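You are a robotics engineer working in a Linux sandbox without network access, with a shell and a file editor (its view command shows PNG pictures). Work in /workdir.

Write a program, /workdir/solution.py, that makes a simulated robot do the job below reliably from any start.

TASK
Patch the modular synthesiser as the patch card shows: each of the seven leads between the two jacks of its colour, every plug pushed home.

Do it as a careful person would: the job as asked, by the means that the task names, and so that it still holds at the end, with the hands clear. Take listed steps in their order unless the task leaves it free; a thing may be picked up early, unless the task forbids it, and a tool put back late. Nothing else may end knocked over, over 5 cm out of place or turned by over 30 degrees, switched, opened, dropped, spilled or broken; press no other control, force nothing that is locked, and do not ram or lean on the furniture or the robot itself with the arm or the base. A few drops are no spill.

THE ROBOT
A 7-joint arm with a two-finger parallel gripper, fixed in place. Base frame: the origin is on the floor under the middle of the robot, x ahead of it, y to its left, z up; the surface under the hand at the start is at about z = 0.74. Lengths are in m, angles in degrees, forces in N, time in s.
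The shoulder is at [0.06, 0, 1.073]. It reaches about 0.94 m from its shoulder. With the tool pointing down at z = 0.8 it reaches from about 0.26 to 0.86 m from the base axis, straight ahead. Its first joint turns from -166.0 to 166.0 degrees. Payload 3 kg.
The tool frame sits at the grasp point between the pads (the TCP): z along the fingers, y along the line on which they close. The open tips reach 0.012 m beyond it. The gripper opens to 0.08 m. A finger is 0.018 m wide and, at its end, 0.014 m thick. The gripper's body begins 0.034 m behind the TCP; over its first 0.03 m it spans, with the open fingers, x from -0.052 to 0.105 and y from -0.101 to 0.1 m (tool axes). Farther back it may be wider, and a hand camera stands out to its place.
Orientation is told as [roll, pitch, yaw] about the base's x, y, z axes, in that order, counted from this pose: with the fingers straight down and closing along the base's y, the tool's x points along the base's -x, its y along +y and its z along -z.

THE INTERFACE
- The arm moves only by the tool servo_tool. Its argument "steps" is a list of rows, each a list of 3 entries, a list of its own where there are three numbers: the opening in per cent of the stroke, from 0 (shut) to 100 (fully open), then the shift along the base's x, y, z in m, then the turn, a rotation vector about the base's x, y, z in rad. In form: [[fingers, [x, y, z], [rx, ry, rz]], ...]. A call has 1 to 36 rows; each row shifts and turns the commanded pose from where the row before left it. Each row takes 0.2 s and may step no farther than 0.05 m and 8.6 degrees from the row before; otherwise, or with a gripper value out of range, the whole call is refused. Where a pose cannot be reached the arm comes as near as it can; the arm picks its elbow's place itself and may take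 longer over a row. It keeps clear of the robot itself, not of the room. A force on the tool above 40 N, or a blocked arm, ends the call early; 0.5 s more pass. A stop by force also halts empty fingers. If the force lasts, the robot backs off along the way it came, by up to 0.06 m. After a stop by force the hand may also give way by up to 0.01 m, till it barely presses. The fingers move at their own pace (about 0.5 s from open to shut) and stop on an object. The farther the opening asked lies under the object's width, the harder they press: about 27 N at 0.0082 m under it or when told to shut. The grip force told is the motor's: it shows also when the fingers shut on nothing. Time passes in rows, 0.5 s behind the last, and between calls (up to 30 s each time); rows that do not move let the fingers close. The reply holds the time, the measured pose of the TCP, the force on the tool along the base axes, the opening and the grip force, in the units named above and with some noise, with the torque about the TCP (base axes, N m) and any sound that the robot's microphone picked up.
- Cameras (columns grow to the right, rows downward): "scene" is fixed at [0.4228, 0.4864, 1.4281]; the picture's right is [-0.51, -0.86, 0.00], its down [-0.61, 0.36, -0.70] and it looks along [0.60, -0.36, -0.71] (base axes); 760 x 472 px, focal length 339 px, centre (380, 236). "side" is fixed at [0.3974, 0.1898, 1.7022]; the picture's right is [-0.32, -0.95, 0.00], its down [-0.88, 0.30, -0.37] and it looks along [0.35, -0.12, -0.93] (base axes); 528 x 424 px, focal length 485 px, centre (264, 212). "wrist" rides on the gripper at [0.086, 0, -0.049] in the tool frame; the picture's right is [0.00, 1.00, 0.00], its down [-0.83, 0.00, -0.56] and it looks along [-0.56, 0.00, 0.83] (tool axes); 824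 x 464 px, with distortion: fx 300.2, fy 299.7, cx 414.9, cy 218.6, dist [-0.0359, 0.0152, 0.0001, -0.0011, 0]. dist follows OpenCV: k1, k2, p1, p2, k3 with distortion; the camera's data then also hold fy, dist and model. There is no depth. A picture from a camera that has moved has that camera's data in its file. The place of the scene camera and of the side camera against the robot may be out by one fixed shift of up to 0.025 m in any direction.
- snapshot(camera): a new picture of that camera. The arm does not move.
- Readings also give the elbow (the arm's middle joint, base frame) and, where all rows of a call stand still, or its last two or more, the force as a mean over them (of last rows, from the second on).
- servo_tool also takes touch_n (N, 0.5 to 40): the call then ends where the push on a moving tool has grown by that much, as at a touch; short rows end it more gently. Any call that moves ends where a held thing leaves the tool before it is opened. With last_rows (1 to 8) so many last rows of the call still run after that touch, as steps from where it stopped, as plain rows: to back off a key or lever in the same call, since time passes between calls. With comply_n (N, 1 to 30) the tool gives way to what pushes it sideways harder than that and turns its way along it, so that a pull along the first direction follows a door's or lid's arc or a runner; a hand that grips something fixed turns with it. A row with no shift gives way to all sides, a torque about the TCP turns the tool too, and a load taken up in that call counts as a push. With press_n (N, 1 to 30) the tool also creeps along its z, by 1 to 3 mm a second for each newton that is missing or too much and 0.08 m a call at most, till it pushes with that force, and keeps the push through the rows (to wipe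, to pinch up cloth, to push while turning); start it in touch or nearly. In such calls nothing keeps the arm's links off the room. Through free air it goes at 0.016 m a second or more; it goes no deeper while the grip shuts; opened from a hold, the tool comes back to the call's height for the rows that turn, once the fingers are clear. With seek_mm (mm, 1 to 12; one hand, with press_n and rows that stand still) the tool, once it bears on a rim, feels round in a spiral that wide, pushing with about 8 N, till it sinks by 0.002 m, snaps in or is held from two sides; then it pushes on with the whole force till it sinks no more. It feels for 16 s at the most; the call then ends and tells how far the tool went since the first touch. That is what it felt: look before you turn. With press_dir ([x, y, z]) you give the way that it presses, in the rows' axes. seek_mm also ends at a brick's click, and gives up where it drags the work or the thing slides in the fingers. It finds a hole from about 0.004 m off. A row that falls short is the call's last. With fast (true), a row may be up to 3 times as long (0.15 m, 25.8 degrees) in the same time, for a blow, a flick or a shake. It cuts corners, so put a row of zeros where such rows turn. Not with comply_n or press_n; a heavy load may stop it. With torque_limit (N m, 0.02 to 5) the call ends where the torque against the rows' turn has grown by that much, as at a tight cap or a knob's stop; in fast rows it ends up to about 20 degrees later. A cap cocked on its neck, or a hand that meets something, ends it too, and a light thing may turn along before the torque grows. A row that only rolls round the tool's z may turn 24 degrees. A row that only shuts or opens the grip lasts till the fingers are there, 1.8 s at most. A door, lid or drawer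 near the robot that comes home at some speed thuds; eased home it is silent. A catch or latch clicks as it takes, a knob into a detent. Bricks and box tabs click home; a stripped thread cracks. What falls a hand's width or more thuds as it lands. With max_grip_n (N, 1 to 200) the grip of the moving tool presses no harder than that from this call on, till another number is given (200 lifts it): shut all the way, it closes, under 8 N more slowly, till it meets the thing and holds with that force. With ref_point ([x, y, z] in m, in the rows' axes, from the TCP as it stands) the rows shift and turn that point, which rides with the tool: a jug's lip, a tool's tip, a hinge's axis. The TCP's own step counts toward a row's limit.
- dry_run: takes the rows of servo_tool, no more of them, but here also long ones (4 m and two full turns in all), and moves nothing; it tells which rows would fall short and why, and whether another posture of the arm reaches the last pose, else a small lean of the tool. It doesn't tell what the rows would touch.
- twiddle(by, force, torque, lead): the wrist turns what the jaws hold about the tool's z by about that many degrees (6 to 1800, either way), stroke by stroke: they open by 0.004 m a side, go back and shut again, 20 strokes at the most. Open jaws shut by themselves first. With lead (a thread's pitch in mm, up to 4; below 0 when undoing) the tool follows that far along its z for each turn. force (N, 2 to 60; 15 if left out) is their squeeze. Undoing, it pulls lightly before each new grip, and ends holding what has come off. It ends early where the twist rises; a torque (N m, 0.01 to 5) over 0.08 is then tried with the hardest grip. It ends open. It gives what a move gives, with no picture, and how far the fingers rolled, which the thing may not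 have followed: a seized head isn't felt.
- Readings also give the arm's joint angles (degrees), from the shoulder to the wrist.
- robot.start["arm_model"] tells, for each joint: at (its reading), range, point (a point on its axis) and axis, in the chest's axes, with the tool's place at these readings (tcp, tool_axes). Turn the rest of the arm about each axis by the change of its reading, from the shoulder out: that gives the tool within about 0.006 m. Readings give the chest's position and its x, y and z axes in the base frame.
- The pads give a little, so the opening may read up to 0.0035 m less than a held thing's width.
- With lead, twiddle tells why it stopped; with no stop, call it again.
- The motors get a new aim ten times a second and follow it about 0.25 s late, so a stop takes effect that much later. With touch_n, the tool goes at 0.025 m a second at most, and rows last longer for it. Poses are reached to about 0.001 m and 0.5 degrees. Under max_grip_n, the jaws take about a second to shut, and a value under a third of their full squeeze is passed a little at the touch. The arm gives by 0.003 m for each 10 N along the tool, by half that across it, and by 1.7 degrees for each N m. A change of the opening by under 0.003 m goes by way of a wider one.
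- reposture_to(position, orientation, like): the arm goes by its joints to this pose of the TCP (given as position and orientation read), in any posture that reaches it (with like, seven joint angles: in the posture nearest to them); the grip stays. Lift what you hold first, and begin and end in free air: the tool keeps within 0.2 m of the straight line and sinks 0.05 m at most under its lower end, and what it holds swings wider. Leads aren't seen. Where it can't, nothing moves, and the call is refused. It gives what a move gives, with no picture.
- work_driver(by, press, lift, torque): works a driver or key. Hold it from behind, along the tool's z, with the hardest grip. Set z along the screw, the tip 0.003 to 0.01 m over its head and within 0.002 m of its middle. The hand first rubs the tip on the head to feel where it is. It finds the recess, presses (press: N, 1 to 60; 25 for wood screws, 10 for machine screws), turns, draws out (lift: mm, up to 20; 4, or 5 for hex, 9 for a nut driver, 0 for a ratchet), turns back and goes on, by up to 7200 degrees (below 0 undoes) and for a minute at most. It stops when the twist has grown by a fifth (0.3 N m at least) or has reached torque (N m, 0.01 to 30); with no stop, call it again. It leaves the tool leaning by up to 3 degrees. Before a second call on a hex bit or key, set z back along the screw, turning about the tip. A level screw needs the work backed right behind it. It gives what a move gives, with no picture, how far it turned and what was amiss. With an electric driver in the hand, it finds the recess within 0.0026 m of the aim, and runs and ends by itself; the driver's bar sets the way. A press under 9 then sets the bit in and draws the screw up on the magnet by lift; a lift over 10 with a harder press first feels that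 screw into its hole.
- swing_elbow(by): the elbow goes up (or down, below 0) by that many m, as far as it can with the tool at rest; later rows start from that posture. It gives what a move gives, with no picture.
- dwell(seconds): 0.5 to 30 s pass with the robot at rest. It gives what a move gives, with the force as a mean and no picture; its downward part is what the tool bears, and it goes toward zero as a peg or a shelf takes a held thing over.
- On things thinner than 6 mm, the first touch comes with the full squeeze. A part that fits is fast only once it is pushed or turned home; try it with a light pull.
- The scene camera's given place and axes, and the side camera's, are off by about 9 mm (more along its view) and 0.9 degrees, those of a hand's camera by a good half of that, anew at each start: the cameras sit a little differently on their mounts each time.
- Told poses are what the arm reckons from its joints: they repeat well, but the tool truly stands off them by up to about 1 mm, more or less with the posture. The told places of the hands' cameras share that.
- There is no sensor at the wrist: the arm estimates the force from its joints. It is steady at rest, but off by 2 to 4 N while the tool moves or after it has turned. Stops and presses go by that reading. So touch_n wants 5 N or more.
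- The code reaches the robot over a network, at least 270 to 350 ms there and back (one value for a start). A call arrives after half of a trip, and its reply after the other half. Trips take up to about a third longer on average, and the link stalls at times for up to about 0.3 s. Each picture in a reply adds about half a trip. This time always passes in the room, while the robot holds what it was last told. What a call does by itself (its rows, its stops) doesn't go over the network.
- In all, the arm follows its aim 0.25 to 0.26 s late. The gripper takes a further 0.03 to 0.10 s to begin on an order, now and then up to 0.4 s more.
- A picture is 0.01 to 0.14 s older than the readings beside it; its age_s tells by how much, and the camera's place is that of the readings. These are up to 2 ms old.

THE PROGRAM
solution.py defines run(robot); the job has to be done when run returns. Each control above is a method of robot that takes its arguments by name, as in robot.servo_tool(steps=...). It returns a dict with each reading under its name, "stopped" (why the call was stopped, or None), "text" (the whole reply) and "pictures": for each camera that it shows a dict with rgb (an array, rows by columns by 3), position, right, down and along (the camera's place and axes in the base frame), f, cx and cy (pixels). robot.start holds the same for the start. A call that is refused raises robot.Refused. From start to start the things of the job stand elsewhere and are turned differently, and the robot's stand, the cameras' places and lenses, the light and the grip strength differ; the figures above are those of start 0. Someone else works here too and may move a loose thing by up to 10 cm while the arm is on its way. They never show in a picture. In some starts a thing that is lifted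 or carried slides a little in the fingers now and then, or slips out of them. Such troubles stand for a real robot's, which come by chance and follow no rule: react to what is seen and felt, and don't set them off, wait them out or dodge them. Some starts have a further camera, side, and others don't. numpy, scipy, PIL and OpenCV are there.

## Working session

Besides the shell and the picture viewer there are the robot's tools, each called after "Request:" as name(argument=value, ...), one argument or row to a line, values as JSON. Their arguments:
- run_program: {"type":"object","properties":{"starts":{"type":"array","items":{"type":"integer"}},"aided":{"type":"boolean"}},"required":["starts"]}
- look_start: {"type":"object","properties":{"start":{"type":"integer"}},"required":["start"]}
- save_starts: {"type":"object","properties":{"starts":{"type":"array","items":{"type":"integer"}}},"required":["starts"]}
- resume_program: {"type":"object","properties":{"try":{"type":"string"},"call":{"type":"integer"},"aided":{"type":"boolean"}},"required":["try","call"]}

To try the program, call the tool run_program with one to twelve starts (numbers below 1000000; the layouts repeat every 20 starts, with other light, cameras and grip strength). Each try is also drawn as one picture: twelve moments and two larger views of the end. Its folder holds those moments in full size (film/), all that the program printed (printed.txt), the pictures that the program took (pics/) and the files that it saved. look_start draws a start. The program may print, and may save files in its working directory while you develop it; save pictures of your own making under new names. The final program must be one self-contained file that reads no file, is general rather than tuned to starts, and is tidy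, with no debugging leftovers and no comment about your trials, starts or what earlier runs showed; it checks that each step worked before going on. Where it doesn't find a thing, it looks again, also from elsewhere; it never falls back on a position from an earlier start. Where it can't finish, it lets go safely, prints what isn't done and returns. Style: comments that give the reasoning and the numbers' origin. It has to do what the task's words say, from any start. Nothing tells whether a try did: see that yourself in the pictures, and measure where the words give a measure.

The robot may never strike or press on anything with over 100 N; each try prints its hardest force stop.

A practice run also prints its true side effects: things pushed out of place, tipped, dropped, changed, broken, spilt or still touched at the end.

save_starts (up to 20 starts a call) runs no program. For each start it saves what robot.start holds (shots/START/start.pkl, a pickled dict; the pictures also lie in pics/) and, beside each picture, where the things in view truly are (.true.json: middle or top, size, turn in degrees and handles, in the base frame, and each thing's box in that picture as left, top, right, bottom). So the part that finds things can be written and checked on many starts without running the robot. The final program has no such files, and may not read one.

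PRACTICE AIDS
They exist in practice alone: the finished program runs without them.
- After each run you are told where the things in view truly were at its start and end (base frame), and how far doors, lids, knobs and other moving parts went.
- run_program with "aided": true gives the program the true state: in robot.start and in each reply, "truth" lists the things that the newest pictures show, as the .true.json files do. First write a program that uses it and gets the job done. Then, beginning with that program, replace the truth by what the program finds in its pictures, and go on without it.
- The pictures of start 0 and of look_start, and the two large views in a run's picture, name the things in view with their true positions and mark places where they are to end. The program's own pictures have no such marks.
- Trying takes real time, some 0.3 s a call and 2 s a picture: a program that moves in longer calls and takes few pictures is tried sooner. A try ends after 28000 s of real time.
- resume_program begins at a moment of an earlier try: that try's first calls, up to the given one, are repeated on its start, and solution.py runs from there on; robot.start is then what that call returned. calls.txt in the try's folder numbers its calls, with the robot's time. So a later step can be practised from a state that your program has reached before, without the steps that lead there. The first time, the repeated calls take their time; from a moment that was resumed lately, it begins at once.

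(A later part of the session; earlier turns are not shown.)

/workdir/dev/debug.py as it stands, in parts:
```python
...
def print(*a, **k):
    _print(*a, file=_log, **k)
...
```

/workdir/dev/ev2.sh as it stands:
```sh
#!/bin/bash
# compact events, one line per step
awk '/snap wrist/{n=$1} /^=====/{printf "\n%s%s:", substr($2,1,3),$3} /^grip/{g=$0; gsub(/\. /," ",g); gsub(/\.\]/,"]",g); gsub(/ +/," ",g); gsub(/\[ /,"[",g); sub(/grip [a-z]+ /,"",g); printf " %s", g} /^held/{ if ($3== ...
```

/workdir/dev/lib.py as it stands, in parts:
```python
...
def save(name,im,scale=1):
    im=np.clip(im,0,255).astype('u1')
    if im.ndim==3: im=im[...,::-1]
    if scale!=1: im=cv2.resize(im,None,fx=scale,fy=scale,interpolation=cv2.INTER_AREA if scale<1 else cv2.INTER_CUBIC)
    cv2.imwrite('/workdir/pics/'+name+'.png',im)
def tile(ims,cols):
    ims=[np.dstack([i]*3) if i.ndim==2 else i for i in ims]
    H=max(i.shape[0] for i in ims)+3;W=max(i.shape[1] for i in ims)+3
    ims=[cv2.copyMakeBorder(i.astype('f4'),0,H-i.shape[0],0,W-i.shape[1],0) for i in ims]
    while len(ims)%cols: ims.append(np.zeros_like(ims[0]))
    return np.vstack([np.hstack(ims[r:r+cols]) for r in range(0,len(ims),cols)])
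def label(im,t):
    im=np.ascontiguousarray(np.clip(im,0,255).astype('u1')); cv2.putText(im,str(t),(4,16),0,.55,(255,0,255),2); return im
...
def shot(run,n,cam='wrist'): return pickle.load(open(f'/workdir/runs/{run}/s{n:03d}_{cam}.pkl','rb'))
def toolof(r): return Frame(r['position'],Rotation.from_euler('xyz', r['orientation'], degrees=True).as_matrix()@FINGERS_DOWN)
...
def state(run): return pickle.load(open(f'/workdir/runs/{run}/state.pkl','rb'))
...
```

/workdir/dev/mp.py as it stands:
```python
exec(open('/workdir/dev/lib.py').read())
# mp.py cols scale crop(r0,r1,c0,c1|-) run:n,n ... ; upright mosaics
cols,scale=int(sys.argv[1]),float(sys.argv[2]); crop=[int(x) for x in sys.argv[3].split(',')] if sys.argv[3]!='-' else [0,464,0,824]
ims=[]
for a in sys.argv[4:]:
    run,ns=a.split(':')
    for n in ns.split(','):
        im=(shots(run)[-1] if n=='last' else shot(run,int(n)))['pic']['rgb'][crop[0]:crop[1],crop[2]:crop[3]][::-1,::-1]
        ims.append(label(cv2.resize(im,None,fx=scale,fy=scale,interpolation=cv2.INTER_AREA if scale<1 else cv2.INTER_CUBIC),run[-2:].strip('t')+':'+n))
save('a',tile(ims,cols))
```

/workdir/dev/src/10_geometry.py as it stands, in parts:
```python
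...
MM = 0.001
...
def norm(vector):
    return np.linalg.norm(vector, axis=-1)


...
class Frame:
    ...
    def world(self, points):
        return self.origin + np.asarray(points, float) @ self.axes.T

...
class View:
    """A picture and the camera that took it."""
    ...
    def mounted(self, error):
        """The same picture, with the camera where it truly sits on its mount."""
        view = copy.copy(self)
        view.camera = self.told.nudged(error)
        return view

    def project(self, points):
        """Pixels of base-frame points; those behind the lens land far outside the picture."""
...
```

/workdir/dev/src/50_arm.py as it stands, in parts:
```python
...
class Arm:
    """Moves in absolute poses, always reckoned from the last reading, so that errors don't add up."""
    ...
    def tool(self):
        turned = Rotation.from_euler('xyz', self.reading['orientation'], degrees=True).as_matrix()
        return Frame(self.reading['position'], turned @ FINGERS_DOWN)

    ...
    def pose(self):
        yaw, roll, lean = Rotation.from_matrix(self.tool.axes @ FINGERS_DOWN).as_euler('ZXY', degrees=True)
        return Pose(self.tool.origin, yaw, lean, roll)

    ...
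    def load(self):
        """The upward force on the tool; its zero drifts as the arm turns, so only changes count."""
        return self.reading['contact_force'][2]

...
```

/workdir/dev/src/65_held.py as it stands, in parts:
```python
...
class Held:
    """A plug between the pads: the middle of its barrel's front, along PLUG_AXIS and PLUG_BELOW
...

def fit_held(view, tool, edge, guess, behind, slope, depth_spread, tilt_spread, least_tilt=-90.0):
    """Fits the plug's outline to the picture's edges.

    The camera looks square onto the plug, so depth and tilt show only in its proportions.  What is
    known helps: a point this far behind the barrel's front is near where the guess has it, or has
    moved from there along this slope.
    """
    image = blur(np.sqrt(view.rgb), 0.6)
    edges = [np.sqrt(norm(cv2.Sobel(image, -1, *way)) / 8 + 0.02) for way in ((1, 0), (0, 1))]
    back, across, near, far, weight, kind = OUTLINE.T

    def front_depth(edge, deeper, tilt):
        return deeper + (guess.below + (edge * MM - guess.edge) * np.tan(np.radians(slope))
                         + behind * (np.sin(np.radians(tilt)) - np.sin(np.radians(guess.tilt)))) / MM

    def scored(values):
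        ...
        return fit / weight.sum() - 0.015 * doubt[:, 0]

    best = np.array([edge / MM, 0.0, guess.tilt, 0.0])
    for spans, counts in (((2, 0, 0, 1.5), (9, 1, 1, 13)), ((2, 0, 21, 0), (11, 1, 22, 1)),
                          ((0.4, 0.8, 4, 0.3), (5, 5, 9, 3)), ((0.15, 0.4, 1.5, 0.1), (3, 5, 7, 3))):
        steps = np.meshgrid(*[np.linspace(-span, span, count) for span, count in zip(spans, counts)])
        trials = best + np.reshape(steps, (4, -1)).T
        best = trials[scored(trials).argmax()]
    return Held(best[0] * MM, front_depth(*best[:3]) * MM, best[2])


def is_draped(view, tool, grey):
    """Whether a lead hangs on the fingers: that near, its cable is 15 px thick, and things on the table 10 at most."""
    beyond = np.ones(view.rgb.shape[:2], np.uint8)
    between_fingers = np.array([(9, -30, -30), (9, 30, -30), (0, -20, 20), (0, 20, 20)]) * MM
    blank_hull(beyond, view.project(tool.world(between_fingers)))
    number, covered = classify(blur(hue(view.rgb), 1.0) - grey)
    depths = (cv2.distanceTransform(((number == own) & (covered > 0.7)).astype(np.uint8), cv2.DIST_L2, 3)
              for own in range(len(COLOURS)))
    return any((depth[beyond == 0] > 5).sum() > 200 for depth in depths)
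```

```bash
cd /workdir; dev/ev2.sh 029_start105 | sed -n '/^blu/,$p' | cut -c1-420 | head -24
```

```text
blu4: ready [-236 -14 -45] [125 30 0] 2.9 h#179(26.4,-14.5) lane h#185(25.1,-17.0) P3.5 j2.9 S0.7
blu5: barrel [-77 -164 -46] [16 0 0] 3.6 draw
blu5: ready [-45 -252 -46] [39 45 0] 0.2 h#224(16.4,-0.5) h#228(14.0,-2.5) !blue the plug has slid between the pads draw [check 1.0 0.0 - - 1.0 -0.5 - - - 0.0 - - - -]
blu5: ready [-39 -263 -46] [74 45 0] 0.4 h#255(20.7,3.0) h#259(30.7,2.5) P7.0 j3.6 j-5.2 !blue the plug has given way between the pads draw [check 1.5 0.0 - - 1.0 0.0 - - - 0.0 - - - -]
blu5: ready [-103 -142 -46] [195 45 0] 1.6 h#293(21.1,5.5) fold h#298(33.7,3.5) P7.1 j-13.9 !blue the plug has given way between the pads draw [check 1.0 0.0 - - 1.0 -0.5 - - - 0.0 - - - -]
blu5: ready [-48 -270 -46] [-88 45 0] 2.1 h#330(18.2,1.0) h#334(38.5,0.5) P7.4 j-13.9 !blue the plug has given way between the pads draw [check 1.0 0.0 - - 1.0 -0.5 - - - 0.0 - - - -]
blu5: h#364(19.8,-2.0) lane fold h#373(19.6,-4.0) P-0.0 h#378(38.3,-1.0) P8.6 j-11.9 !blue the plug has given way between the pads lay [check 1.0 0.0 - - 1.0 -0.5 - - - - - - - -]
blu4: !draped ready [68 -245 -46] [9 45 0] 0.0 h#416(20.0,6.0) lane h#422(18.5,8.5) P0.5 h#427(18.7,8.0) P0.9 h#432(18.5,8.0) P0.8 h#437(18.7,8.0) P1.1 h#442(18.5,7.0) P0.6 h#447(18.6,9.5) P1.2 h#452(18.7,9.0) P1.3 h#457(18.3,9.5) P1.3 h#462(18.7,7.5) P1.1 h#467(18.5,8.0) P1.5 h#472(18.7,10.0) P2.1 h#477(18.4,9.5) !blue the plug did not go into its jack lay [check 1.5 0.0 - - 1.0 0.0 - - - - - - - -]
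blu4: ready [11 -309 -46] [13 45 0] 0.7 barrel [-113 -267 -46] [-18 15 0] 4.1 lay
blu4: ready [64 -235 -46] [49 45 0] 0.2 h#527(18.1,14.5) lane fold h#534(17.2,12.0) P6.9 S1.8
blu5: ready [-8 -127 -46] [141 45 0] 2.1 barrel [-7 -129 -46] [148 30 0] 6.7 !blue the fingers came down on something
blu5: barrel [-23 -134 -46] [117 30 -10] 7.5 barrel [-23 -137 -46] [146 30 0] 6.4 draw
gre5: ready [244 111 -46] [-101 30 0] 2.6 h#590(25.3,-13.0) lane h#596(25.3,-15.5) P-1.5 h#601(25.3,-15.5) P-1.6 h#606(25.3,-14.5) P2.8 j6.7 j6.2 j6.2 S3.0 h#616(26.6,2.2) SR2.4 !pop [check 1.0 0.0 - - 1.0 0.0 - 0.0 - 11.5 - - - -] [check 1.0 0.0 - - 1.0 0.0 - 0.0 - 2.0 - - - -]
gre6: barrel [3 -152 -46] [66 0 -10] 5.8 draw
gre6: barrel [-79 -240 -46] [18 15 0] 4.0 !green the fingers came down on something
gre6: barrel [-79 -240 -46] [18 15 -10] 4.4 draw
gre6: barrel [-77 -236 -46] [-4 15 0] 4.5 draw
gre6: ready [-75 -238 -46] [-2 45 0] 2.2 h#726(18.4,14.5) fold h#731(17.5,13.0) P6.4 j5.1 S1.1
ora7: ready [263 1 -46] [-102 45 0] 0.5 h#753(20.2,1.5) lane h#759(19.7,-1.0) P6.3 S2.7
ora8: ready [-166 -144 -46] [179 45 0] 1.6 ready [-149 -187 -46] [30 30 0] 3.7 h#781(22.6,1.0) h#785(21.1,-2.0) P5.9 S1.7
pur9: ready [150 -204 -46] [-73 45 0] 0.6 h#806(18.6,1.5) lane fold h#813(18.8,0.0) P6.1 j2.7 S1.1
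pur10: ready [105 -174 -46] [22 30 0] 2.4 h#833(25.1,-5.5) h#837(23.5,-7.5) P5.9 S2.4
pin11: ready [-162 -168 -46] [114 30 0] 2.2 h#859(24.9,-15.0) lane h#865(23.7,-16.5) P0.3 h#870(24.1,-14.5) P-0.7 h#875(24.1,-14.5) P3.3 S2.1
pin12: barrel [87 -161 -46] [29 0 0] 3.8 draw
```

```bash
cd /workdir; python3 dev/mp.py 4 1.3 100,400,260,570 029_start101:496,511,523,704,957,1174,1217,1256 029_start105:259,298,378,422
```

```text
(no output)
```

View /workdir/pics/a.png

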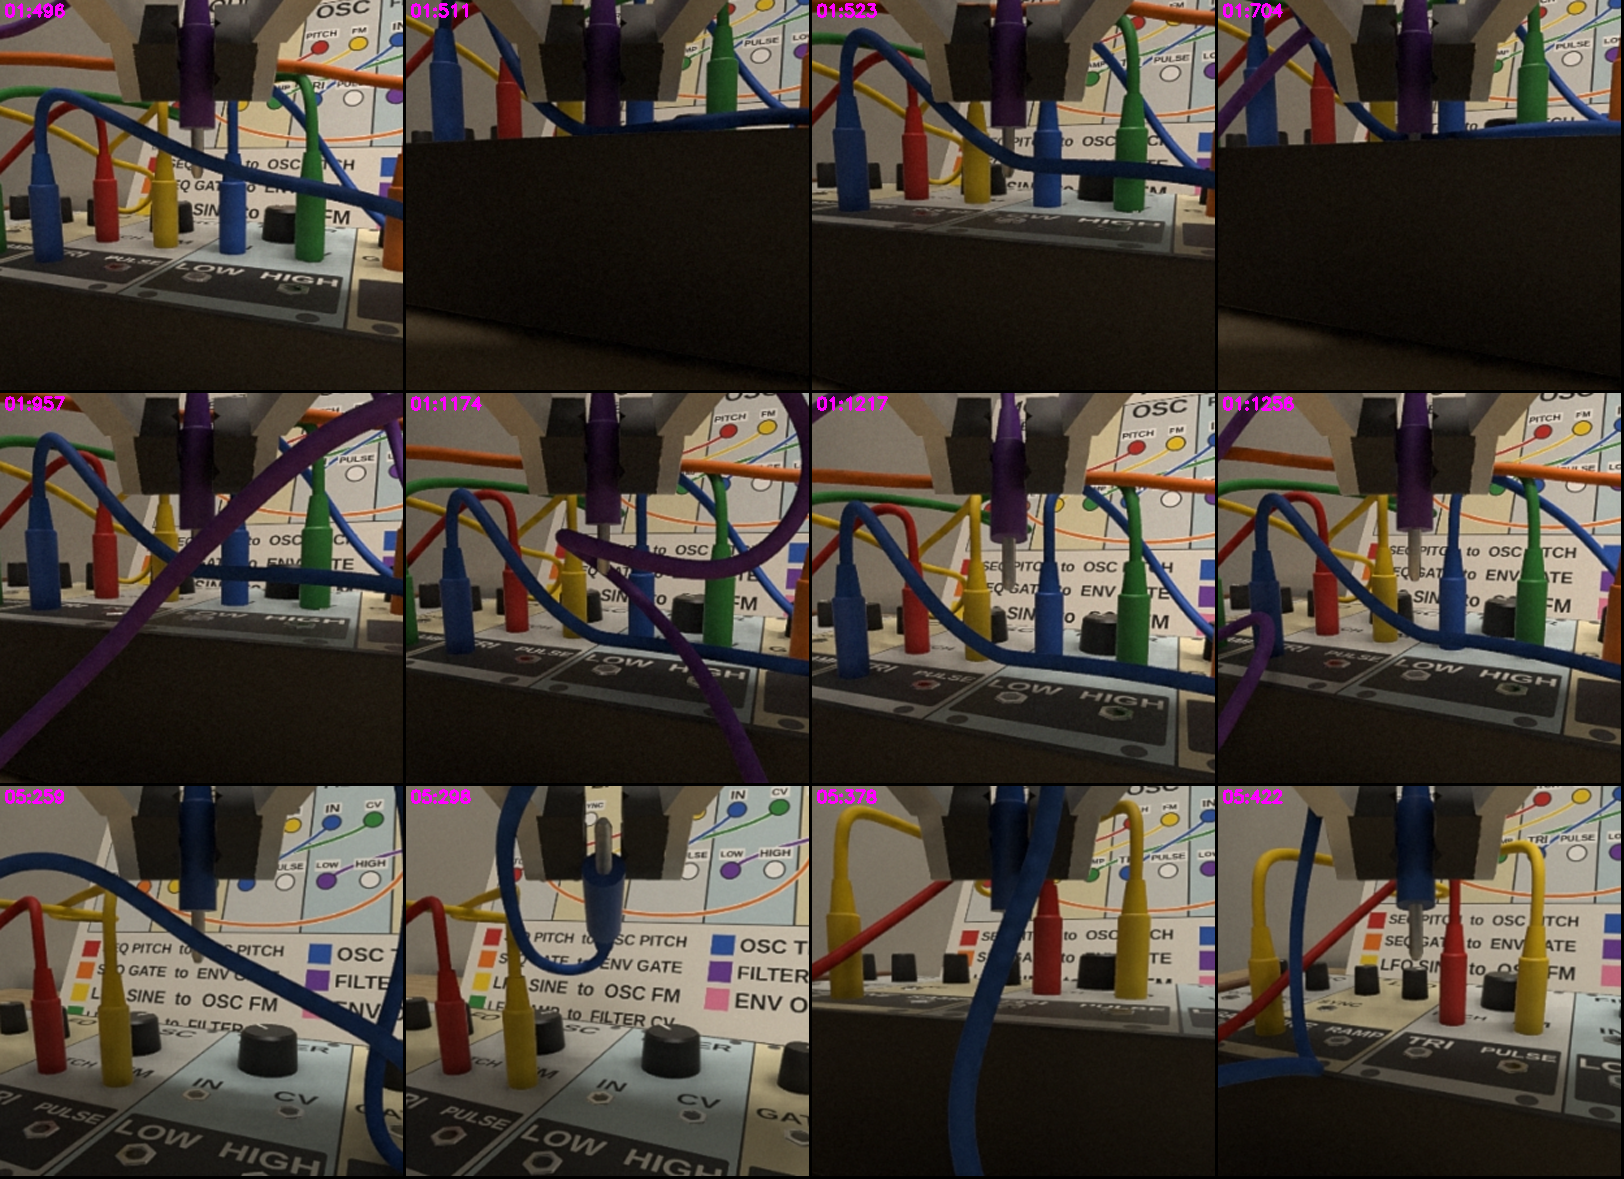

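```bash
cd /workdir; dev/ev2.sh 029_start105 | sed -n '/^pin12/,$p' | sed -E 's/\[check[^]]*\]/[c]/g; s/h#[0-9]+//g' | cut -c1-260 | head -60
```

```text
pin12: barrel [87 -161 -46] [29 0 0] 3.8 draw
pin12: ready [70 -188 -46] [10 30 0] 1.7 (25.8,-9.5) (24.7,-12.0) P4.3 S1.3 [c]
blu13: ready [-65 -208 -46] [10 30 0] 1.0 (22.6,-15.5) (28.2,-16.0) P5.2 j6.8 j6.5 j6.7 j6.2 j6.4 (21.7,-0.6) (21.4,-5.1) P0.2 (20.8,-13.6) P-0.5 (20.9,-20.1) P-0.6 (20.3,-20.6) P-1.4 (20.5,-19.1) P-3.0 (20.7,-22.6) P1.6 (20.5,-19.1) P-1.4 (21.0,-18.6) P1.3 (2
blu13: ready [-36 -251 -46] [56 45 0] 0.3 (29.1,-0.5) !blue no barrel sits between the pads draw [c]
blu13: ready [-22 -229 -46] [49 45 0] 0.7 ready [-10 -239 -46] [63 45 0] 0.3 !blue the fingers came down on something
blu13: fold (21.0,3.5) lane (21.0,3.0) P6.3 j3.1 S1.7
blu13: ready [-75 -199 -46] [202 30 0] 3.5 (21.7,-15.5) fold ? P2.0 (21.3,-17.0) P1.9 (22.0,-14.5) P-0.6 (21.7,-14.5) P-1.1 (21.7,-14.5) P2.2 (21.5,-16.5) P-1.6 (22.0,-14.5) P-0.6 (22.0,-12.5) P-0.6 (22.0,-15.0) P-0.6 (21.8,-11.0) P-0.8 (21.8,-9.5) P-0.9 (22.0
blu13: ready [-79 -207 -46] [117 45 0] 0.6 (19.3,-4.0) ? P0.2 (18.3,-3.0) P-1.0 (18.4,1.5) P-0.5 (18.3,2.5) P-0.0 (18.0,5.0) P0.0 (18.2,6.0) P0.8 (18.2,7.0) P1.0 (17.8,0.5) P-1.4 (18.0,1.0) P-0.6 (18.1,1.5) P-0.8 (18.0,1.0) P-0.5 (18.3,6.0) !blue the plug did 
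blu12: ready [-56 -215 -46] [102 45 0] 0.9 (18.6,-3.0) (17.5,-9.0) P-1.0 (17.4,-7.5) P-1.3 (17.6,-8.0) P-0.9 (17.5,-8.5) P-1.1 (17.5,-7.5) P-1.0 (17.5,-8.0) P-1.3 (17.3,-7.5) P-1.1 (17.2,-9.0) P-1.2 (17.5,-8.5) P2.9 j7.4 j7.2 j6.7 j6.3 j6.3 (11.7,-3.0) (17.5,4
blu13: ready [-57 -205 -46] [91 45 0] 0.8 (18.3,-3.0) (16.9,-8.0) P-1.3 (16.8,-8.0) P-1.5 (16.8,-7.0) P-1.4 (16.7,-7.5) P-1.4 (17.9,-1.5) P-0.3 ? P-0.4 (18.1,0.0) P0.3 (30.9,-2.5) P6.9 j1.5 j1.1 j1.3 j1.1 j1.3 (17.5,-2.3) (17.2,-14.3) P2.6 j8.1 j7.2 j7.2 j6.8 
blu12: ready [-56 -209 -46] [104 45 0] 0.5 (19.1,-2.5) (17.1,-8.0) P-1.0 (17.2,-9.0) P-0.9 (17.0,-9.5) P0.3 (36.3,-7.5) P7.9 j-3.9 !blue the plug has given way between the pads draw [c]
blu12: fold (24.3,-1.0) lane (24.2,-2.0) P6.0 j5.5 j5.2 j5.3 j4.8 S1.6 (22.5,1.8) SR3.4
blu12: ready [-119 -169 -46] [138 45 0] 0.7 (18.0,-5.0) (16.5,-6.0) P-0.9 (16.9,-7.0) P-0.5 (16.4,-5.5) P-1.0 (36.1,-5.5) P6.6 j-4.2 !blue the plug has given way between the pads draw [c]
blu12: ready [-39 -211 -46] [103 45 0] 1.2 (18.1,3.0) (16.5,0.5) P-0.7 ? P-0.8 ? P4.0 j8.3 j8.2 j7.8 j7.6 j7.6 (14.6,5.4) ? !blue the plug has slid between the pads draw [c]
gre12: !green stopped in row 4: the force on the tool pa [c]
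gre12: ? lane !green stopped in row 7: the held thing left the 
gre11: ready [63 -183 -46] [-24 30 0] 1.8 (22.5,-13.0) lane fold (20.3,-20.5) P-0.4 (20.0,-24.0) P-1.1 (20.5,-24.5) P1.6 (20.3,-25.5) P-0.9 (19.3,-25.0) P-1.8 ? P-1.7 ? P0.4 (20.3,-25.0) P-1.0 ? P-0.8 (20.3,-25.0) P-1.1 (20.3,-25.0) P-1.2 (20.2,-24.0) !green t
gre11: ready [269 -271 -46] [60 45 0] 0.3 (20.3,4.0) lane (18.8,0.0) P5.0 j6.3 j5.8 j5.7 j5.5 j5.2 ? (18.7,-0.8) P4.9 j6.3 S1.8
gre12: ready [-67 -300 -46] [-37 45 0] 0.2 (19.5,-1.0) (18.8,-1.5) P3.0 j9.0 j8.6 j8.1 j7.9 j7.8 (18.8,-0.9) (18.8,1.6) P5.2 j7.3 j6.9 j6.9 j6.8 j6.6 ? ? P-0.9 ? P-0.8 ? P-0.6 ? P-1.1 ? P-0.8 ? P4.4 j8.6 j8.0 j8.0 j7.8 j7.7 ? ? P-0.8 ? P-0.8 ? P-1.0 ? !green t
gre12: ready [-80 -262 -46] [-41 45 0] 0.2 (19.6,2.0) (19.0,-1.5) P-0.1 ? P4.4 j7.9 j7.5 j7.4 j7.3 j7.4 (19.5,-1.6) (19.0,-0.6) P-1.0 ? P-0.9 ? P-0.8 ? P-1.2 ? P-1.1 ? P4.4 j8.4 j8.0 j7.8 j7.6 j7.5 (19.0,0.6) ? P-1.1 ? P-1.1 ? P-0.9 ? !green the plug did not g
gre12: ready [-82 -259 -46] [-45 45 0] 0.2 (20.0,1.5) (20.1,-3.0) P0.7 ? P5.4 j6.7 j6.5 j6.4 j6.3 j6.5 ? ? P0.0 ? P0.1 ? P0.2 ? P-0.1 ? P0.0 ? P6.2 j6.7 j6.1 j6.0 j5.3 j5.2 ? ? P0.0 ? P-0.2 ? P0.0 ? !green the plug did not go into its jack draw [c]
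gre12: ready [-80 -258 -46] [-46 45 0] 0.2 (19.7,1.5) (18.5,-2.5) P-0.6 ? P4.2 j8.0 j7.7 j7.7 j7.5 j7.5 (18.8,-1.8) ? P-0.6 ? P-0.5 ? P-0.1 ? P-0.6 ? P-0.3 ? P5.1 j7.3 j6.6 j6.5 j6.2 j6.5 ? ? P-0.6 ? P-0.3 ? P-0.9 ? !green the plug did not go into its jack dra
gre12: ready [-82 -258 -46] [-47 45 0] 0.2 (19.5,6.5) (18.9,2.5) P4.8 j7.9 j7.7 j7.7 j7.5 j7.3 (12.7,3.5) ? !green the plug has slid between the pads draw [c]
gre12: fold ? lane (28.1,2.0) P5.6 j7.1 j6.6 S3.6 !pop [c]
gre11: ready [-130 -224 -46] [86 45 0] 0.4 (20.5,1.0) (32.8,2.0) P7.6 j-6.2 !green the plug has given way between the pads draw [c]
gre11: ready [-76 -212 -46] [-53 45 0] 1.5 (19.7,15.5) fold (19.0,16.0) P4.9 j5.0 j4.9 j4.9 j4.5 j4.6 ? (19.4,14.1) P4.9 j6.9 j6.7 j6.7 j6.2 j6.2 ? (19.3,14.1) P0.8 (18.5,17.6) P0.0 (18.4,19.1) P-0.1 (18.1,20.1) P-0.2 (18.3,17.1) P5.8 j5.0 j4.8 j4.5 j2.9 j2.6 
blu11: ready [-24 -171 -46] [100 45 0] 2.0 (18.5,-1.0) lane (16.5,-3.0) P5.9 S3.4
blu12: barrel [0 -151 -46] [43 -15 -10] 5.2 draw
blu12: ready [-38 -231 -46] [-52 45 0] 0.5 (19.2,14.0) fold (18.5,14.0) P6.6 j5.0 j4.9 j4.6 S1.9 ?
gre13: barrel [-87 -189 -46] [-80 -15 0] 6.0 ready [-77 -188 -46] [105 45 0] 1.3 barrel [-83 -189 -46] [-77 0 0] 6.3 !green the fingers did not get the lead alone
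gre13: ready [-141 -177 -46] [192 30 0] 2.4 (23.2,-14.0) (23.2,-15.0) P3.0 j5.7 j5.2 j4.9 j5.0 j4.2 ? ? P6.6 j5.3 j5.0 j4.9 j4.9 j4.7 ? ? P-0.3 ? P0.2 ? P0.9 ? P-0.3 ? P0.1 ? P0.0 ? P-0.3 ? P-0.3 ? P-0.4 ? !green the plug did not go into its jack draw [c]
gre13: ready [-28 -180 -46] [131 45 0] 1.7 (22.6,25.5) fold (21.3,25.0) P4.9 j6.7 j6.2 j6.0 j4.9 j4.6 ? ? P1.9 ? P1.5 ? P1.2 ? P1.1 (22.0,18.8) P1.2 (22.1,14.8) P1.0 (21.9,22.3) P0.9 (21.1,22.8) P0.7 ? P0.3 (21.0,22.3) P0.0 (22.1,21.3) !green the plug did not 
gre13: ? lane fold (18.3,-0.5) P5.1 j3.7 j1.8 j1.9 j1.8 j1.7 ? ? P6.5 j1.8 j1.7 j1.7 j1.7 j1.9 (16.5,3.4) jR3.8 ? P8.2 j-2.8 j-3.0 j-2.8 j-4.2 !green the plug has given way between the pads lay !pop [c]
blu11: !blue stopped in row 3: the force on the tool pas [c]
blu11: !blue stopped in row 4: the force on the tool pas [c]
blu11: !blue stopped in row 3: the force on the tool pas [c]
blu11: !blue stopped in row 4: the force on the tool pas [c]
blu11: !blue stopped in row 4: the force on the tool pas [c]
blu11: !blue stopped in row 3: the force on the tool pas [c]
blu11: !blue stopped in row 3: the force on the tool pas [c]
blu11: !blue stopped in row 3: the force on the tool pas [c]
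blu11: !blue stopped in row 3: the force on the tool pas [c]
gre11: ready [83 -168 -46] [-12 30 0] 1.7 (22.5,-13.5) lane (21.6,-16.0) P2.8 S1.6
gre12: ready [-187 -155 -46] [215 45 0] 1.9 (21.3,-2.0) fold ? P7.5 j1.9 j1.2 j-0.1 j-0.4 j-0.8 ? ? P7.5 j-0.7 j-0.8 j-1.0 j-0.7 j-0.7 ? ? P7.1 j2.7 j2.5 j0.5 j0.1 j-0.7 ? ? P7.7 j-0.6 j-0.8 j-0.7 j-0.9 j-0.7 ? ? P6.9 j-0.5 j-0.8 j-0.5 j-0.7 j-0.6 ? ? P7.7 j-0
gre12: ready [-82 -284 -46] [100 45 0] 1.2 (20.5,-0.5) (21.5,8.0) P2.3 (19.0,0.5) P-0.9 (19.0,1.5) P4.9 j7.7 j7.2 j6.6 j6.2 j6.2 ? (19.0,0.5) P6.0 j6.9 j6.5 j6.4 j6.4 j6.4 (18.1,2.8) (19.0,7.8) P-0.6 (19.5,4.3) P0.1 (18.8,5.8) P6.4 j5.8 j5.5 j4.9 j4.3 j4.0 ? (
gre12: barrel [1 -205 -46] [136 -15 0] 5.5 ready [1 -205 -46] [137 45 0] 2.2 (23.5,-15.0) (22.0,-15.5) P2.9 j6.1 j5.7 j5.4 j4.5 j4.2 (21.0,-3.7) SR5.9 [c] !stopped in row 4: the force on the tool passed i [c]
```

```bash
cd /workdir; n=$(grep -n 'MISHAP orange the plug has given' runs/029_start109/log.txt | cut -d: -f1); sed -n "$((n-2)),$((n+42))p" runs/029_start109/log.txt | sed -E 's/ w=[0-9]+//; s/ f=\[[^]]*\]//; s/ e=\[[^]]*\]//' | cut -c1-230
```

```text
push -2 - -5.7 10 -4.4
   #542 servo[1] t=994.9 p=[0.6154, 0.1468, 0.8089] o=[0.3, -24.9, 3.0] g=0.0090 q=[5, 38, 24, 113, 105, -22, -93]  
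MISHAP orange the plug has given way between the pads
lay [  60. -267.  -47.] 75 0.4
   #543 servo[8] t=997.7 p=[0.615, 0.1466, 0.9016] o=[0.1, -19.5, 17.8] g=0.0090 q=[2, 32, 18, 97, 164, -33, -170]  ['out of reach, approached as far as the arm can: row 5 (row 5: joint 5, 6 at its end (1 is at the shoulder); shor
MISHAP in recover the arm fell short
   #544 servo[3] t=998.7 p=[0.6135, 0.1465, 0.9094] o=[0.1, -20.3, 17.8] g=0.0090 q=[1, 31, 19, 98, 164, -32, -170]  ['out of reach, approached as far as the arm can: row 1 (row 1: joint 5, 6 at its end (1 is at the shoulder); sho
   REFUSED reposture_to it found no way there; nothing moved
   #545 swing[0] t=1000.1 p=[0.6138, 0.1465, 0.9091] o=[0.1, -20.3, 17.8] g=0.0090 q=[1, 31, 19, 98, 164, -32, -170] {'by': 0.3} ['out of reach, approached as far as the arm can: row 1']
lay [  60. -267.  -47.] 75 0.4
   #546 servo[6] t=1001.9 p=[0.6127, 0.1461, 0.9174] o=[0.1, -20.2, 17.8] g=0.0090 q=[1, 30, 19, 98, 164, -33, -170]  ['out of reach, approached as far as the arm can: row 1 (row 1: joint 5, 6 at its end (1 is at the shoulder); sh
MISHAP in recover the arm fell short
   #547 servo[3] t=1002.9 p=[0.6115, 0.1459, 0.9265] o=[0.0, -21.4, 17.8] g=0.0090 q=[0, 29, 20, 100, 164, -32, -170]  ['out of reach, approached as far as the arm can: row 1 (row 1: joint 5, 6 at its end (1 is at the shoulder); s
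   REFUSED reposture_to it found no way there; nothing moved
   #548 swing[0] t=1004.4 p=[0.6115, 0.1459, 0.9265] o=[0.0, -21.4, 17.8] g=0.0090 q=[0, 29, 20, 100, 164, -32, -170] {'by': 0.3} ['out of reach, approached as far as the arm can: row 1']
lay [  60. -267.  -47.] 75 0.4
   #549 servo[6] t=1006.2 p=[0.6099, 0.1452, 0.9348] o=[0.0, -22.1, 17.8] g=0.0090 q=[0, 27, 20, 100, 164, -32, -170]  ['out of reach, approached as far as the arm can: row 1 (row 1: joint 5, 6 at its end (1 is at the shoulder); s
MISHAP in recover the arm fell short
   #550 servo[2] t=1007.3 p=[0.6089, 0.1454, 0.9451] o=[0.0, -22.8, 17.8] g=0.0090 q=[-1, 26, 21, 101, 164, -32, -170]  ['out of reach, approached as far as the arm can: row 1 (row 1: joint 5, 6 at its end (1 is at the shoulder); 
   REFUSED reposture_to it found no way there; nothing moved
   #551 swing[0] t=1008.7 p=[0.609, 0.1453, 0.945] o=[0.0, -22.8, 17.8] g=0.0090 q=[-1, 26, 21, 101, 164, -32, -170] {'by': 0.3} ['out of reach, approached as far as the arm can: row 1']
   #552 servo[3] t=1010.4 p=[0.609, 0.1453, 0.945] o=[0.0, -22.8, 17.8] g=0.0180 q=[-1, 26, 21, 101, 164, -32, -170]  ['heard: thud']

   #553 servo[1] t=1011.6 p=[0.607, 0.1445, 0.9545] o=[-0.1, -23.5, 17.8] g=0.0180 q=[-2, 25, 22, 102, 164, -32, -170]  ['out of reach, approached as far as the arm can: row 1 (row 1: joint 5, 6 at its end (1 is at the shoulder); 
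MISHAP the arm fell short
   #554 servo[3] t=1013.0 p=[0.6072, 0.1449, 0.9546] o=[-0.1, -23.5, 17.8] g=0.0139 q=[-2, 25, 22, 102, 164, -32, -170]  
   #555 servo[6] t=1014.2 p=[0.6008, 0.1427, 0.967] o=[-0.1, -24.2, 17.8] g=0.0139 q=[-4, 22, 23, 103, 165, -32, -170]  ['out of reach, approached as far as the arm can: row 2 (row 2: joint 5, 6 at its end (1 is at the shoulder); 
MISHAP in recover the arm fell short
   #556 servo[1] t=1015.2 p=[0.5996, 0.1428, 0.9721] o=[-0.1, -24.2, 17.8] g=0.0139 q=[-4, 22, 24, 104, 165, -33, -170]  ['out of reach, approached as far as the arm can: row 1 (row 1: joint 5, 6 at its end (1 is at the shoulder);
   #557 repos[0] t=1020.3 p=[0.6001, 0.1431, 0.9798] o=[0.0, 0.2, 14.8] g=0.0139 q=[18, 8, -4, 122, 1, 50, 0] {'position': [0.5996, 0.1428, 0.98], 'orientation': [0.0, 0.0, 14.822977711990069], 'like': [14.822977711990069, -10.0, 
   #558 servo[3] t=1021.9 p=[0.6, 0.143, 0.98] o=[0.0, 0.2, 14.9] g=0.0180 q=[18, 8, -4, 122, 1, 50, 0]  
   #559 servo[5] t=1023.9 p=[0.4675, 0.0468, 0.995] o=[-0.1, 19.6, -9.2] g=0.0180 q=[13, -7, -8, 136, 4, 70, 12]  
===== orange 8
   #560 snap wrist 
   #561 servo[8] t=1027.5 p=[0.6675, 0.305, 1.0369] o=[0.3, 10.4, 21.1] g=0.0180 q=[24, 32, 3, 75, 0, 82, 6]  
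   #562 snap wrist 
   #563 dry_run every row is in reach
grip orange barrel [-190. -132.  -45.] [ -7. -15.   0.] 3.8
   #564 servo[10] t=1032.3 p=[0.5302, 0.2312, 0.8135] o=[-0.3, -15.4, -15.8] g=0.0180 q=[34, 22, -10, 137, -34, 12, 75]  
   #565 snap wrist 
   #566 dry_run every row is in reach
   #567 servo[3] t=1035.8 p=[0.5556, 0.2249, 0.7675] o=[0.1, -14.8, -17.3] g=0.0180 q=[33, 32, -10, 131, -33, 8, 74]  
   #568 servo[7] t=1038.0 p=[0.5562, 0.225, 0.7547] o=[0.1, -14.8, -17.3] g=0.0180 q=[34, 34, -11, 130, -33, 7, 75] {'touch_n': 14} 
   #569 servo[3] t=1039.7 p=[0.5562, 0.225, 0.7548] o=[0.1, -14.8, -17.3] g=0.0089 q=[34, 34, -11, 130, -33, 7, 75]  
   #570 servo[3] t=1041.1 p=[0.5557, 0.2247, 0.7744] o=[0.1, -14.8, -17.3] g=0.0089 q=[33, 30, -10, 131, -32, 9, 73]  
```

```bash
cd /workdir; cat dev/mkexp.py; cat > dev/t36.py <<'E'
exec(open('/workdir/dev/lib.py').read())
# all in-hand measurements after the first, with the estimate before them
cases=[]
for d in sorted(glob.glob('/workdir/runs/02[689]_start*')):
    run=d.split('/')[-1]; L=open(d+'/log.txt').read().split('\n'); last=None; ctx=''
    for i,l in enumerate(L):
        if l.startswith(('grip','=====','poke','push')): ctx=l.split()[0]+('R' if 'regrip' in l else '')
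        if l.startswith('held'):
            n=int(re.match(r' +#(\d+) snap',L[i-1])[1]); w=l.split()
            if w[2]=='unseen': cases.append(dict(run=run,n=n,col=w[1],new=None,old=last,ctx=ctx))
            else:
                new=tuple(map(float,w[2:5])); old=tuple(map(float,w[6:9])); cases.append(dict(run=run,n=n,col=w[1],new=new,old=old,ctx=ctx)); last=new
            ctx='held'
pickle.dump(cases,open('/workdir/dev/cases.pkl','wb'))
import collections
for ctx in set(c['ctx'] for c in cases):
    cs=[c for c in cases if c['ctx']==ctx and c['run']!='029_start105']; d=np.array([c['new'][0]-c['old'][0] for c in cs if c['new']])
    print(ctx,len(cs),'unseen',sum(c['new'] is None for c in cs),np.histogram(d,[-30,-8,-5,-3,-2,-1,0,1,2,3,5,8,30])[0])
E
python3 dev/t36.py
```

```text
import pickle,sys
pos={tuple(pickle.load(open(f'/workdir/shots/{k}/start.pkl','rb'))['position'][:2]):k for k in range(20)}
print('_POS=',pos)
print("def which(robot): return min(_POS.items(), key=lambda e: norm(np.array(e[0])-robot.start['position'][:2]))[1]")
poke 196 unseen 3 [  0   0   0   0   3  79 105   1   1   0   1   3]
===== 45 unseen 0 [ 0  0  0  0  3 24 16  2  0  0  0  0]
push 44 unseen 1 [5 5 7 2 3 6 7 5 1 2 0 0]
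held 414 unseen 4 [  0   0   0   8 104 210  66   5   0   4   5   8]
pushR 19 unseen 1 [1 1 1 3 5 3 3 0 0 0 0 1]
grip 360 unseen 0 [  0   7   8  34 152  64  49  20  22   3   1   0]
```

```bash
cd /workdir; cat > dev/t37.py <<'E'
exec(open('/workdir/dev/lib.py').read())
import inspect
src=open('/workdir/dev/src/65_held.py').read()
exec(src[src.index('def fit_held'):src.index('def is_draped')].replace('return Held(best[0] * MM, front_depth(*best[:3]) * MM, best[2])','return scored(best[None])[0],Held(best[0] * MM, front_depth(*best[:3]) * MM, best[2])'))
cases=pickle.load(open('/workdir/dev/cases.pkl','rb')); ims=[]; ref=[]
rng=np.random.default_rng(0)
for c in cases:
    if c['ctx']=='grip' or c['run']=='029_start105' and c['n']>420: continue
    odd=c['new'] is None or abs(c['new'][0]-c['old'][0])>2.9
    if not odd and rng.random()>.08: continue
    st=state(c['run']); s=shot(c['run'],c['n']); v=View(s['pic']).mounted(st['mount']); tool=toolof(s['r'])
    old=Held(c['old'][0]*MM,c['old'][1]*MM,c['old'][2])
    f=lambda e: fit_held(v,tool,e,old,norm(old.front-old.pivot),old.tilt,.1*MM,3)
    a=f(old.edge)
    if not odd: ref.append(a[0]); continue
    b=f(c['new'][0]*MM) if c['new'] else (0,old)
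    im=s['pic']['rgb'][130:330,345:485].copy(); 
    for h,col in ((a[1],(0,255,0)),(b[1],(255,0,255))):
        for p in (h.front,h.tip): 
            x,y=v.project(tool.world(p))-(345,130); cv2.line(im,(int(x-40 if col[0] else x+20),int(y)),(int(x-20 if col[0] else x+40),int(y)),col,1)
    im=cv2.resize(im[::-1,::-1],None,fx=1.1,fy=1.1); im=label(im,'%s:%d%s'%(c['run'][-3:].strip('t'),c['n'],c['ctx'][0:2]))
    cv2.putText(im,'%.2f %.2f'%(a[0],b[0]),(4,212),0,.55,(255,255,255),2); ims.append(im)
print(len(ims),np.percentile(ref,[0,10,50,90,100]))
save('a',tile(ims,11))
E
python3 dev/t37.py
```

```text
58 [0.9973 1.1218 1.2862 1.4633 1.5584]
```

View /workdir/pics/a.png

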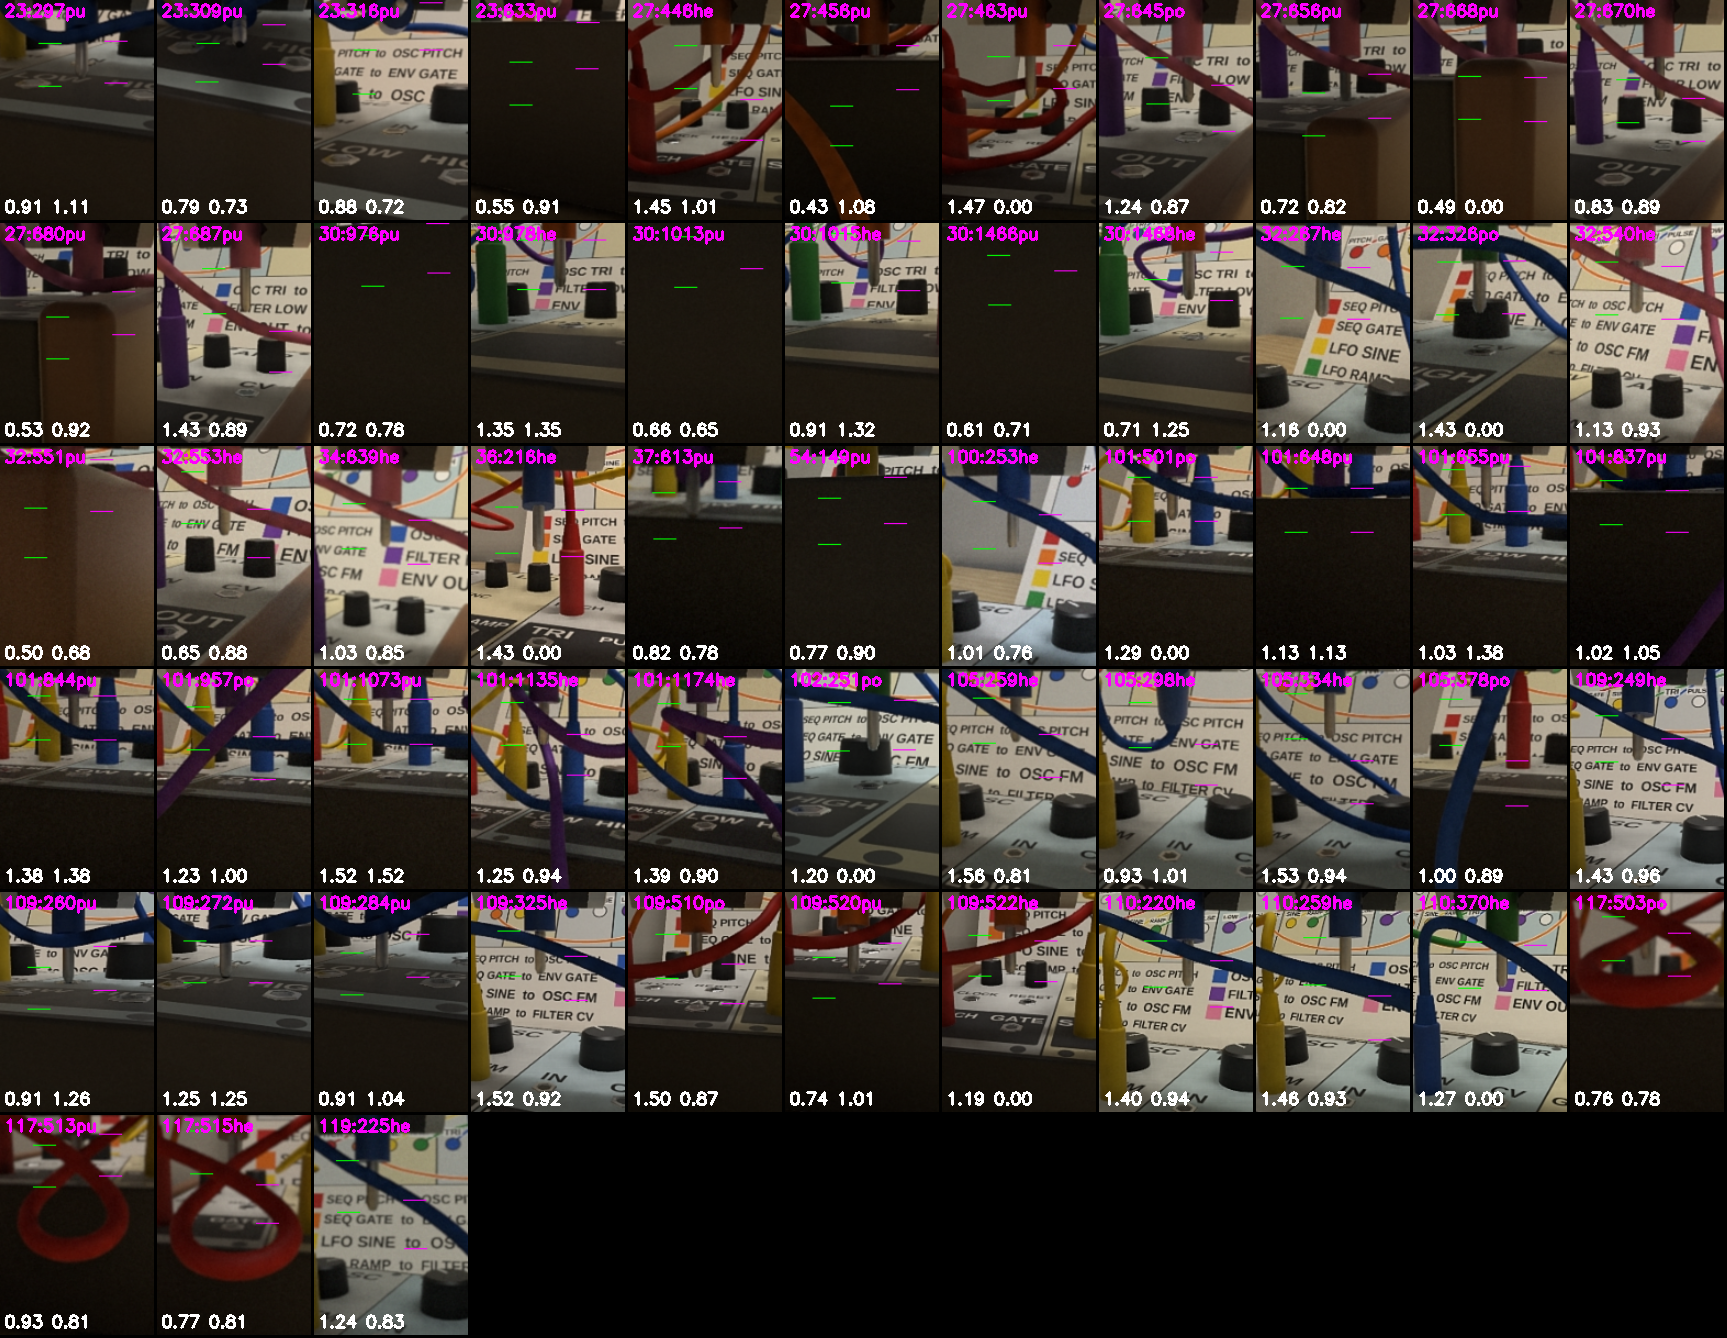

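```bash
cd /workdir; python3 - <<'E'
def sub(p,a,b):
    s=open(p).read(); assert s.count(a)==1,(p,a,s.count(a)); open(p,'w').write(s.replace(a,b))
sub('dev/src/65_held.py','''    return Held(best[0] * MM, front_depth(*best[:3]) * MM, best[2])''','''    return scored(best[None])[0], Held(best[0] * MM, front_depth(*best[:3]) * MM, best[2])''')
sub('dev/src/65_held.py','''    """Fits the plug's outline to the picture's edges.
''','''    """(score, Held) of the plug's outline, fitted to the picture's edges with its front near this edge.
''')
E
cat > dev/t38.py <<'E'
exec(open('/workdir/dev/lib.py').read())
cases=pickle.load(open('/workdir/dev/cases.pkl','rb')); out=[]
for c in cases:
    if c['ctx']!='grip' or not c['new']: continue
    st=state(c['run']); s=shot(c['run'],c['n']); v=View(s['pic']).mounted(st['mount']); tool=toolof(s['r'])
    old=Held(c['old'][0]*MM,c['old'][1]*MM,c['old'][2]); level=Arm.pose.fget(type('A',(),dict(tool=tool))).lean-45
    sc,h=fit_held(v,tool,c['new'][0]*MM,old,0.,level,.5*MM,15,level-2)
    out.append((sc,c['run'],c['n'],s['pic']['rgb'][40:330,345:485][::-1,::-1]))
out.sort(key=lambda e:e[0]); print(np.percentile([o[0] for o in out],[0,2,5,10,50,90]))
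pick=out[:9]+[o for o in out if o[1]=='029_start105' and o[2]==293]
save('a',tile([label(o[3],'%s:%d %.2f'%(o[1][-3:].strip('t'),o[2],o[0])) for o in pick],10))
E
python3 dev/t38.py
```

```text
[0.6614 0.74   0.8189 0.8583 1.0048 1.1661]
```

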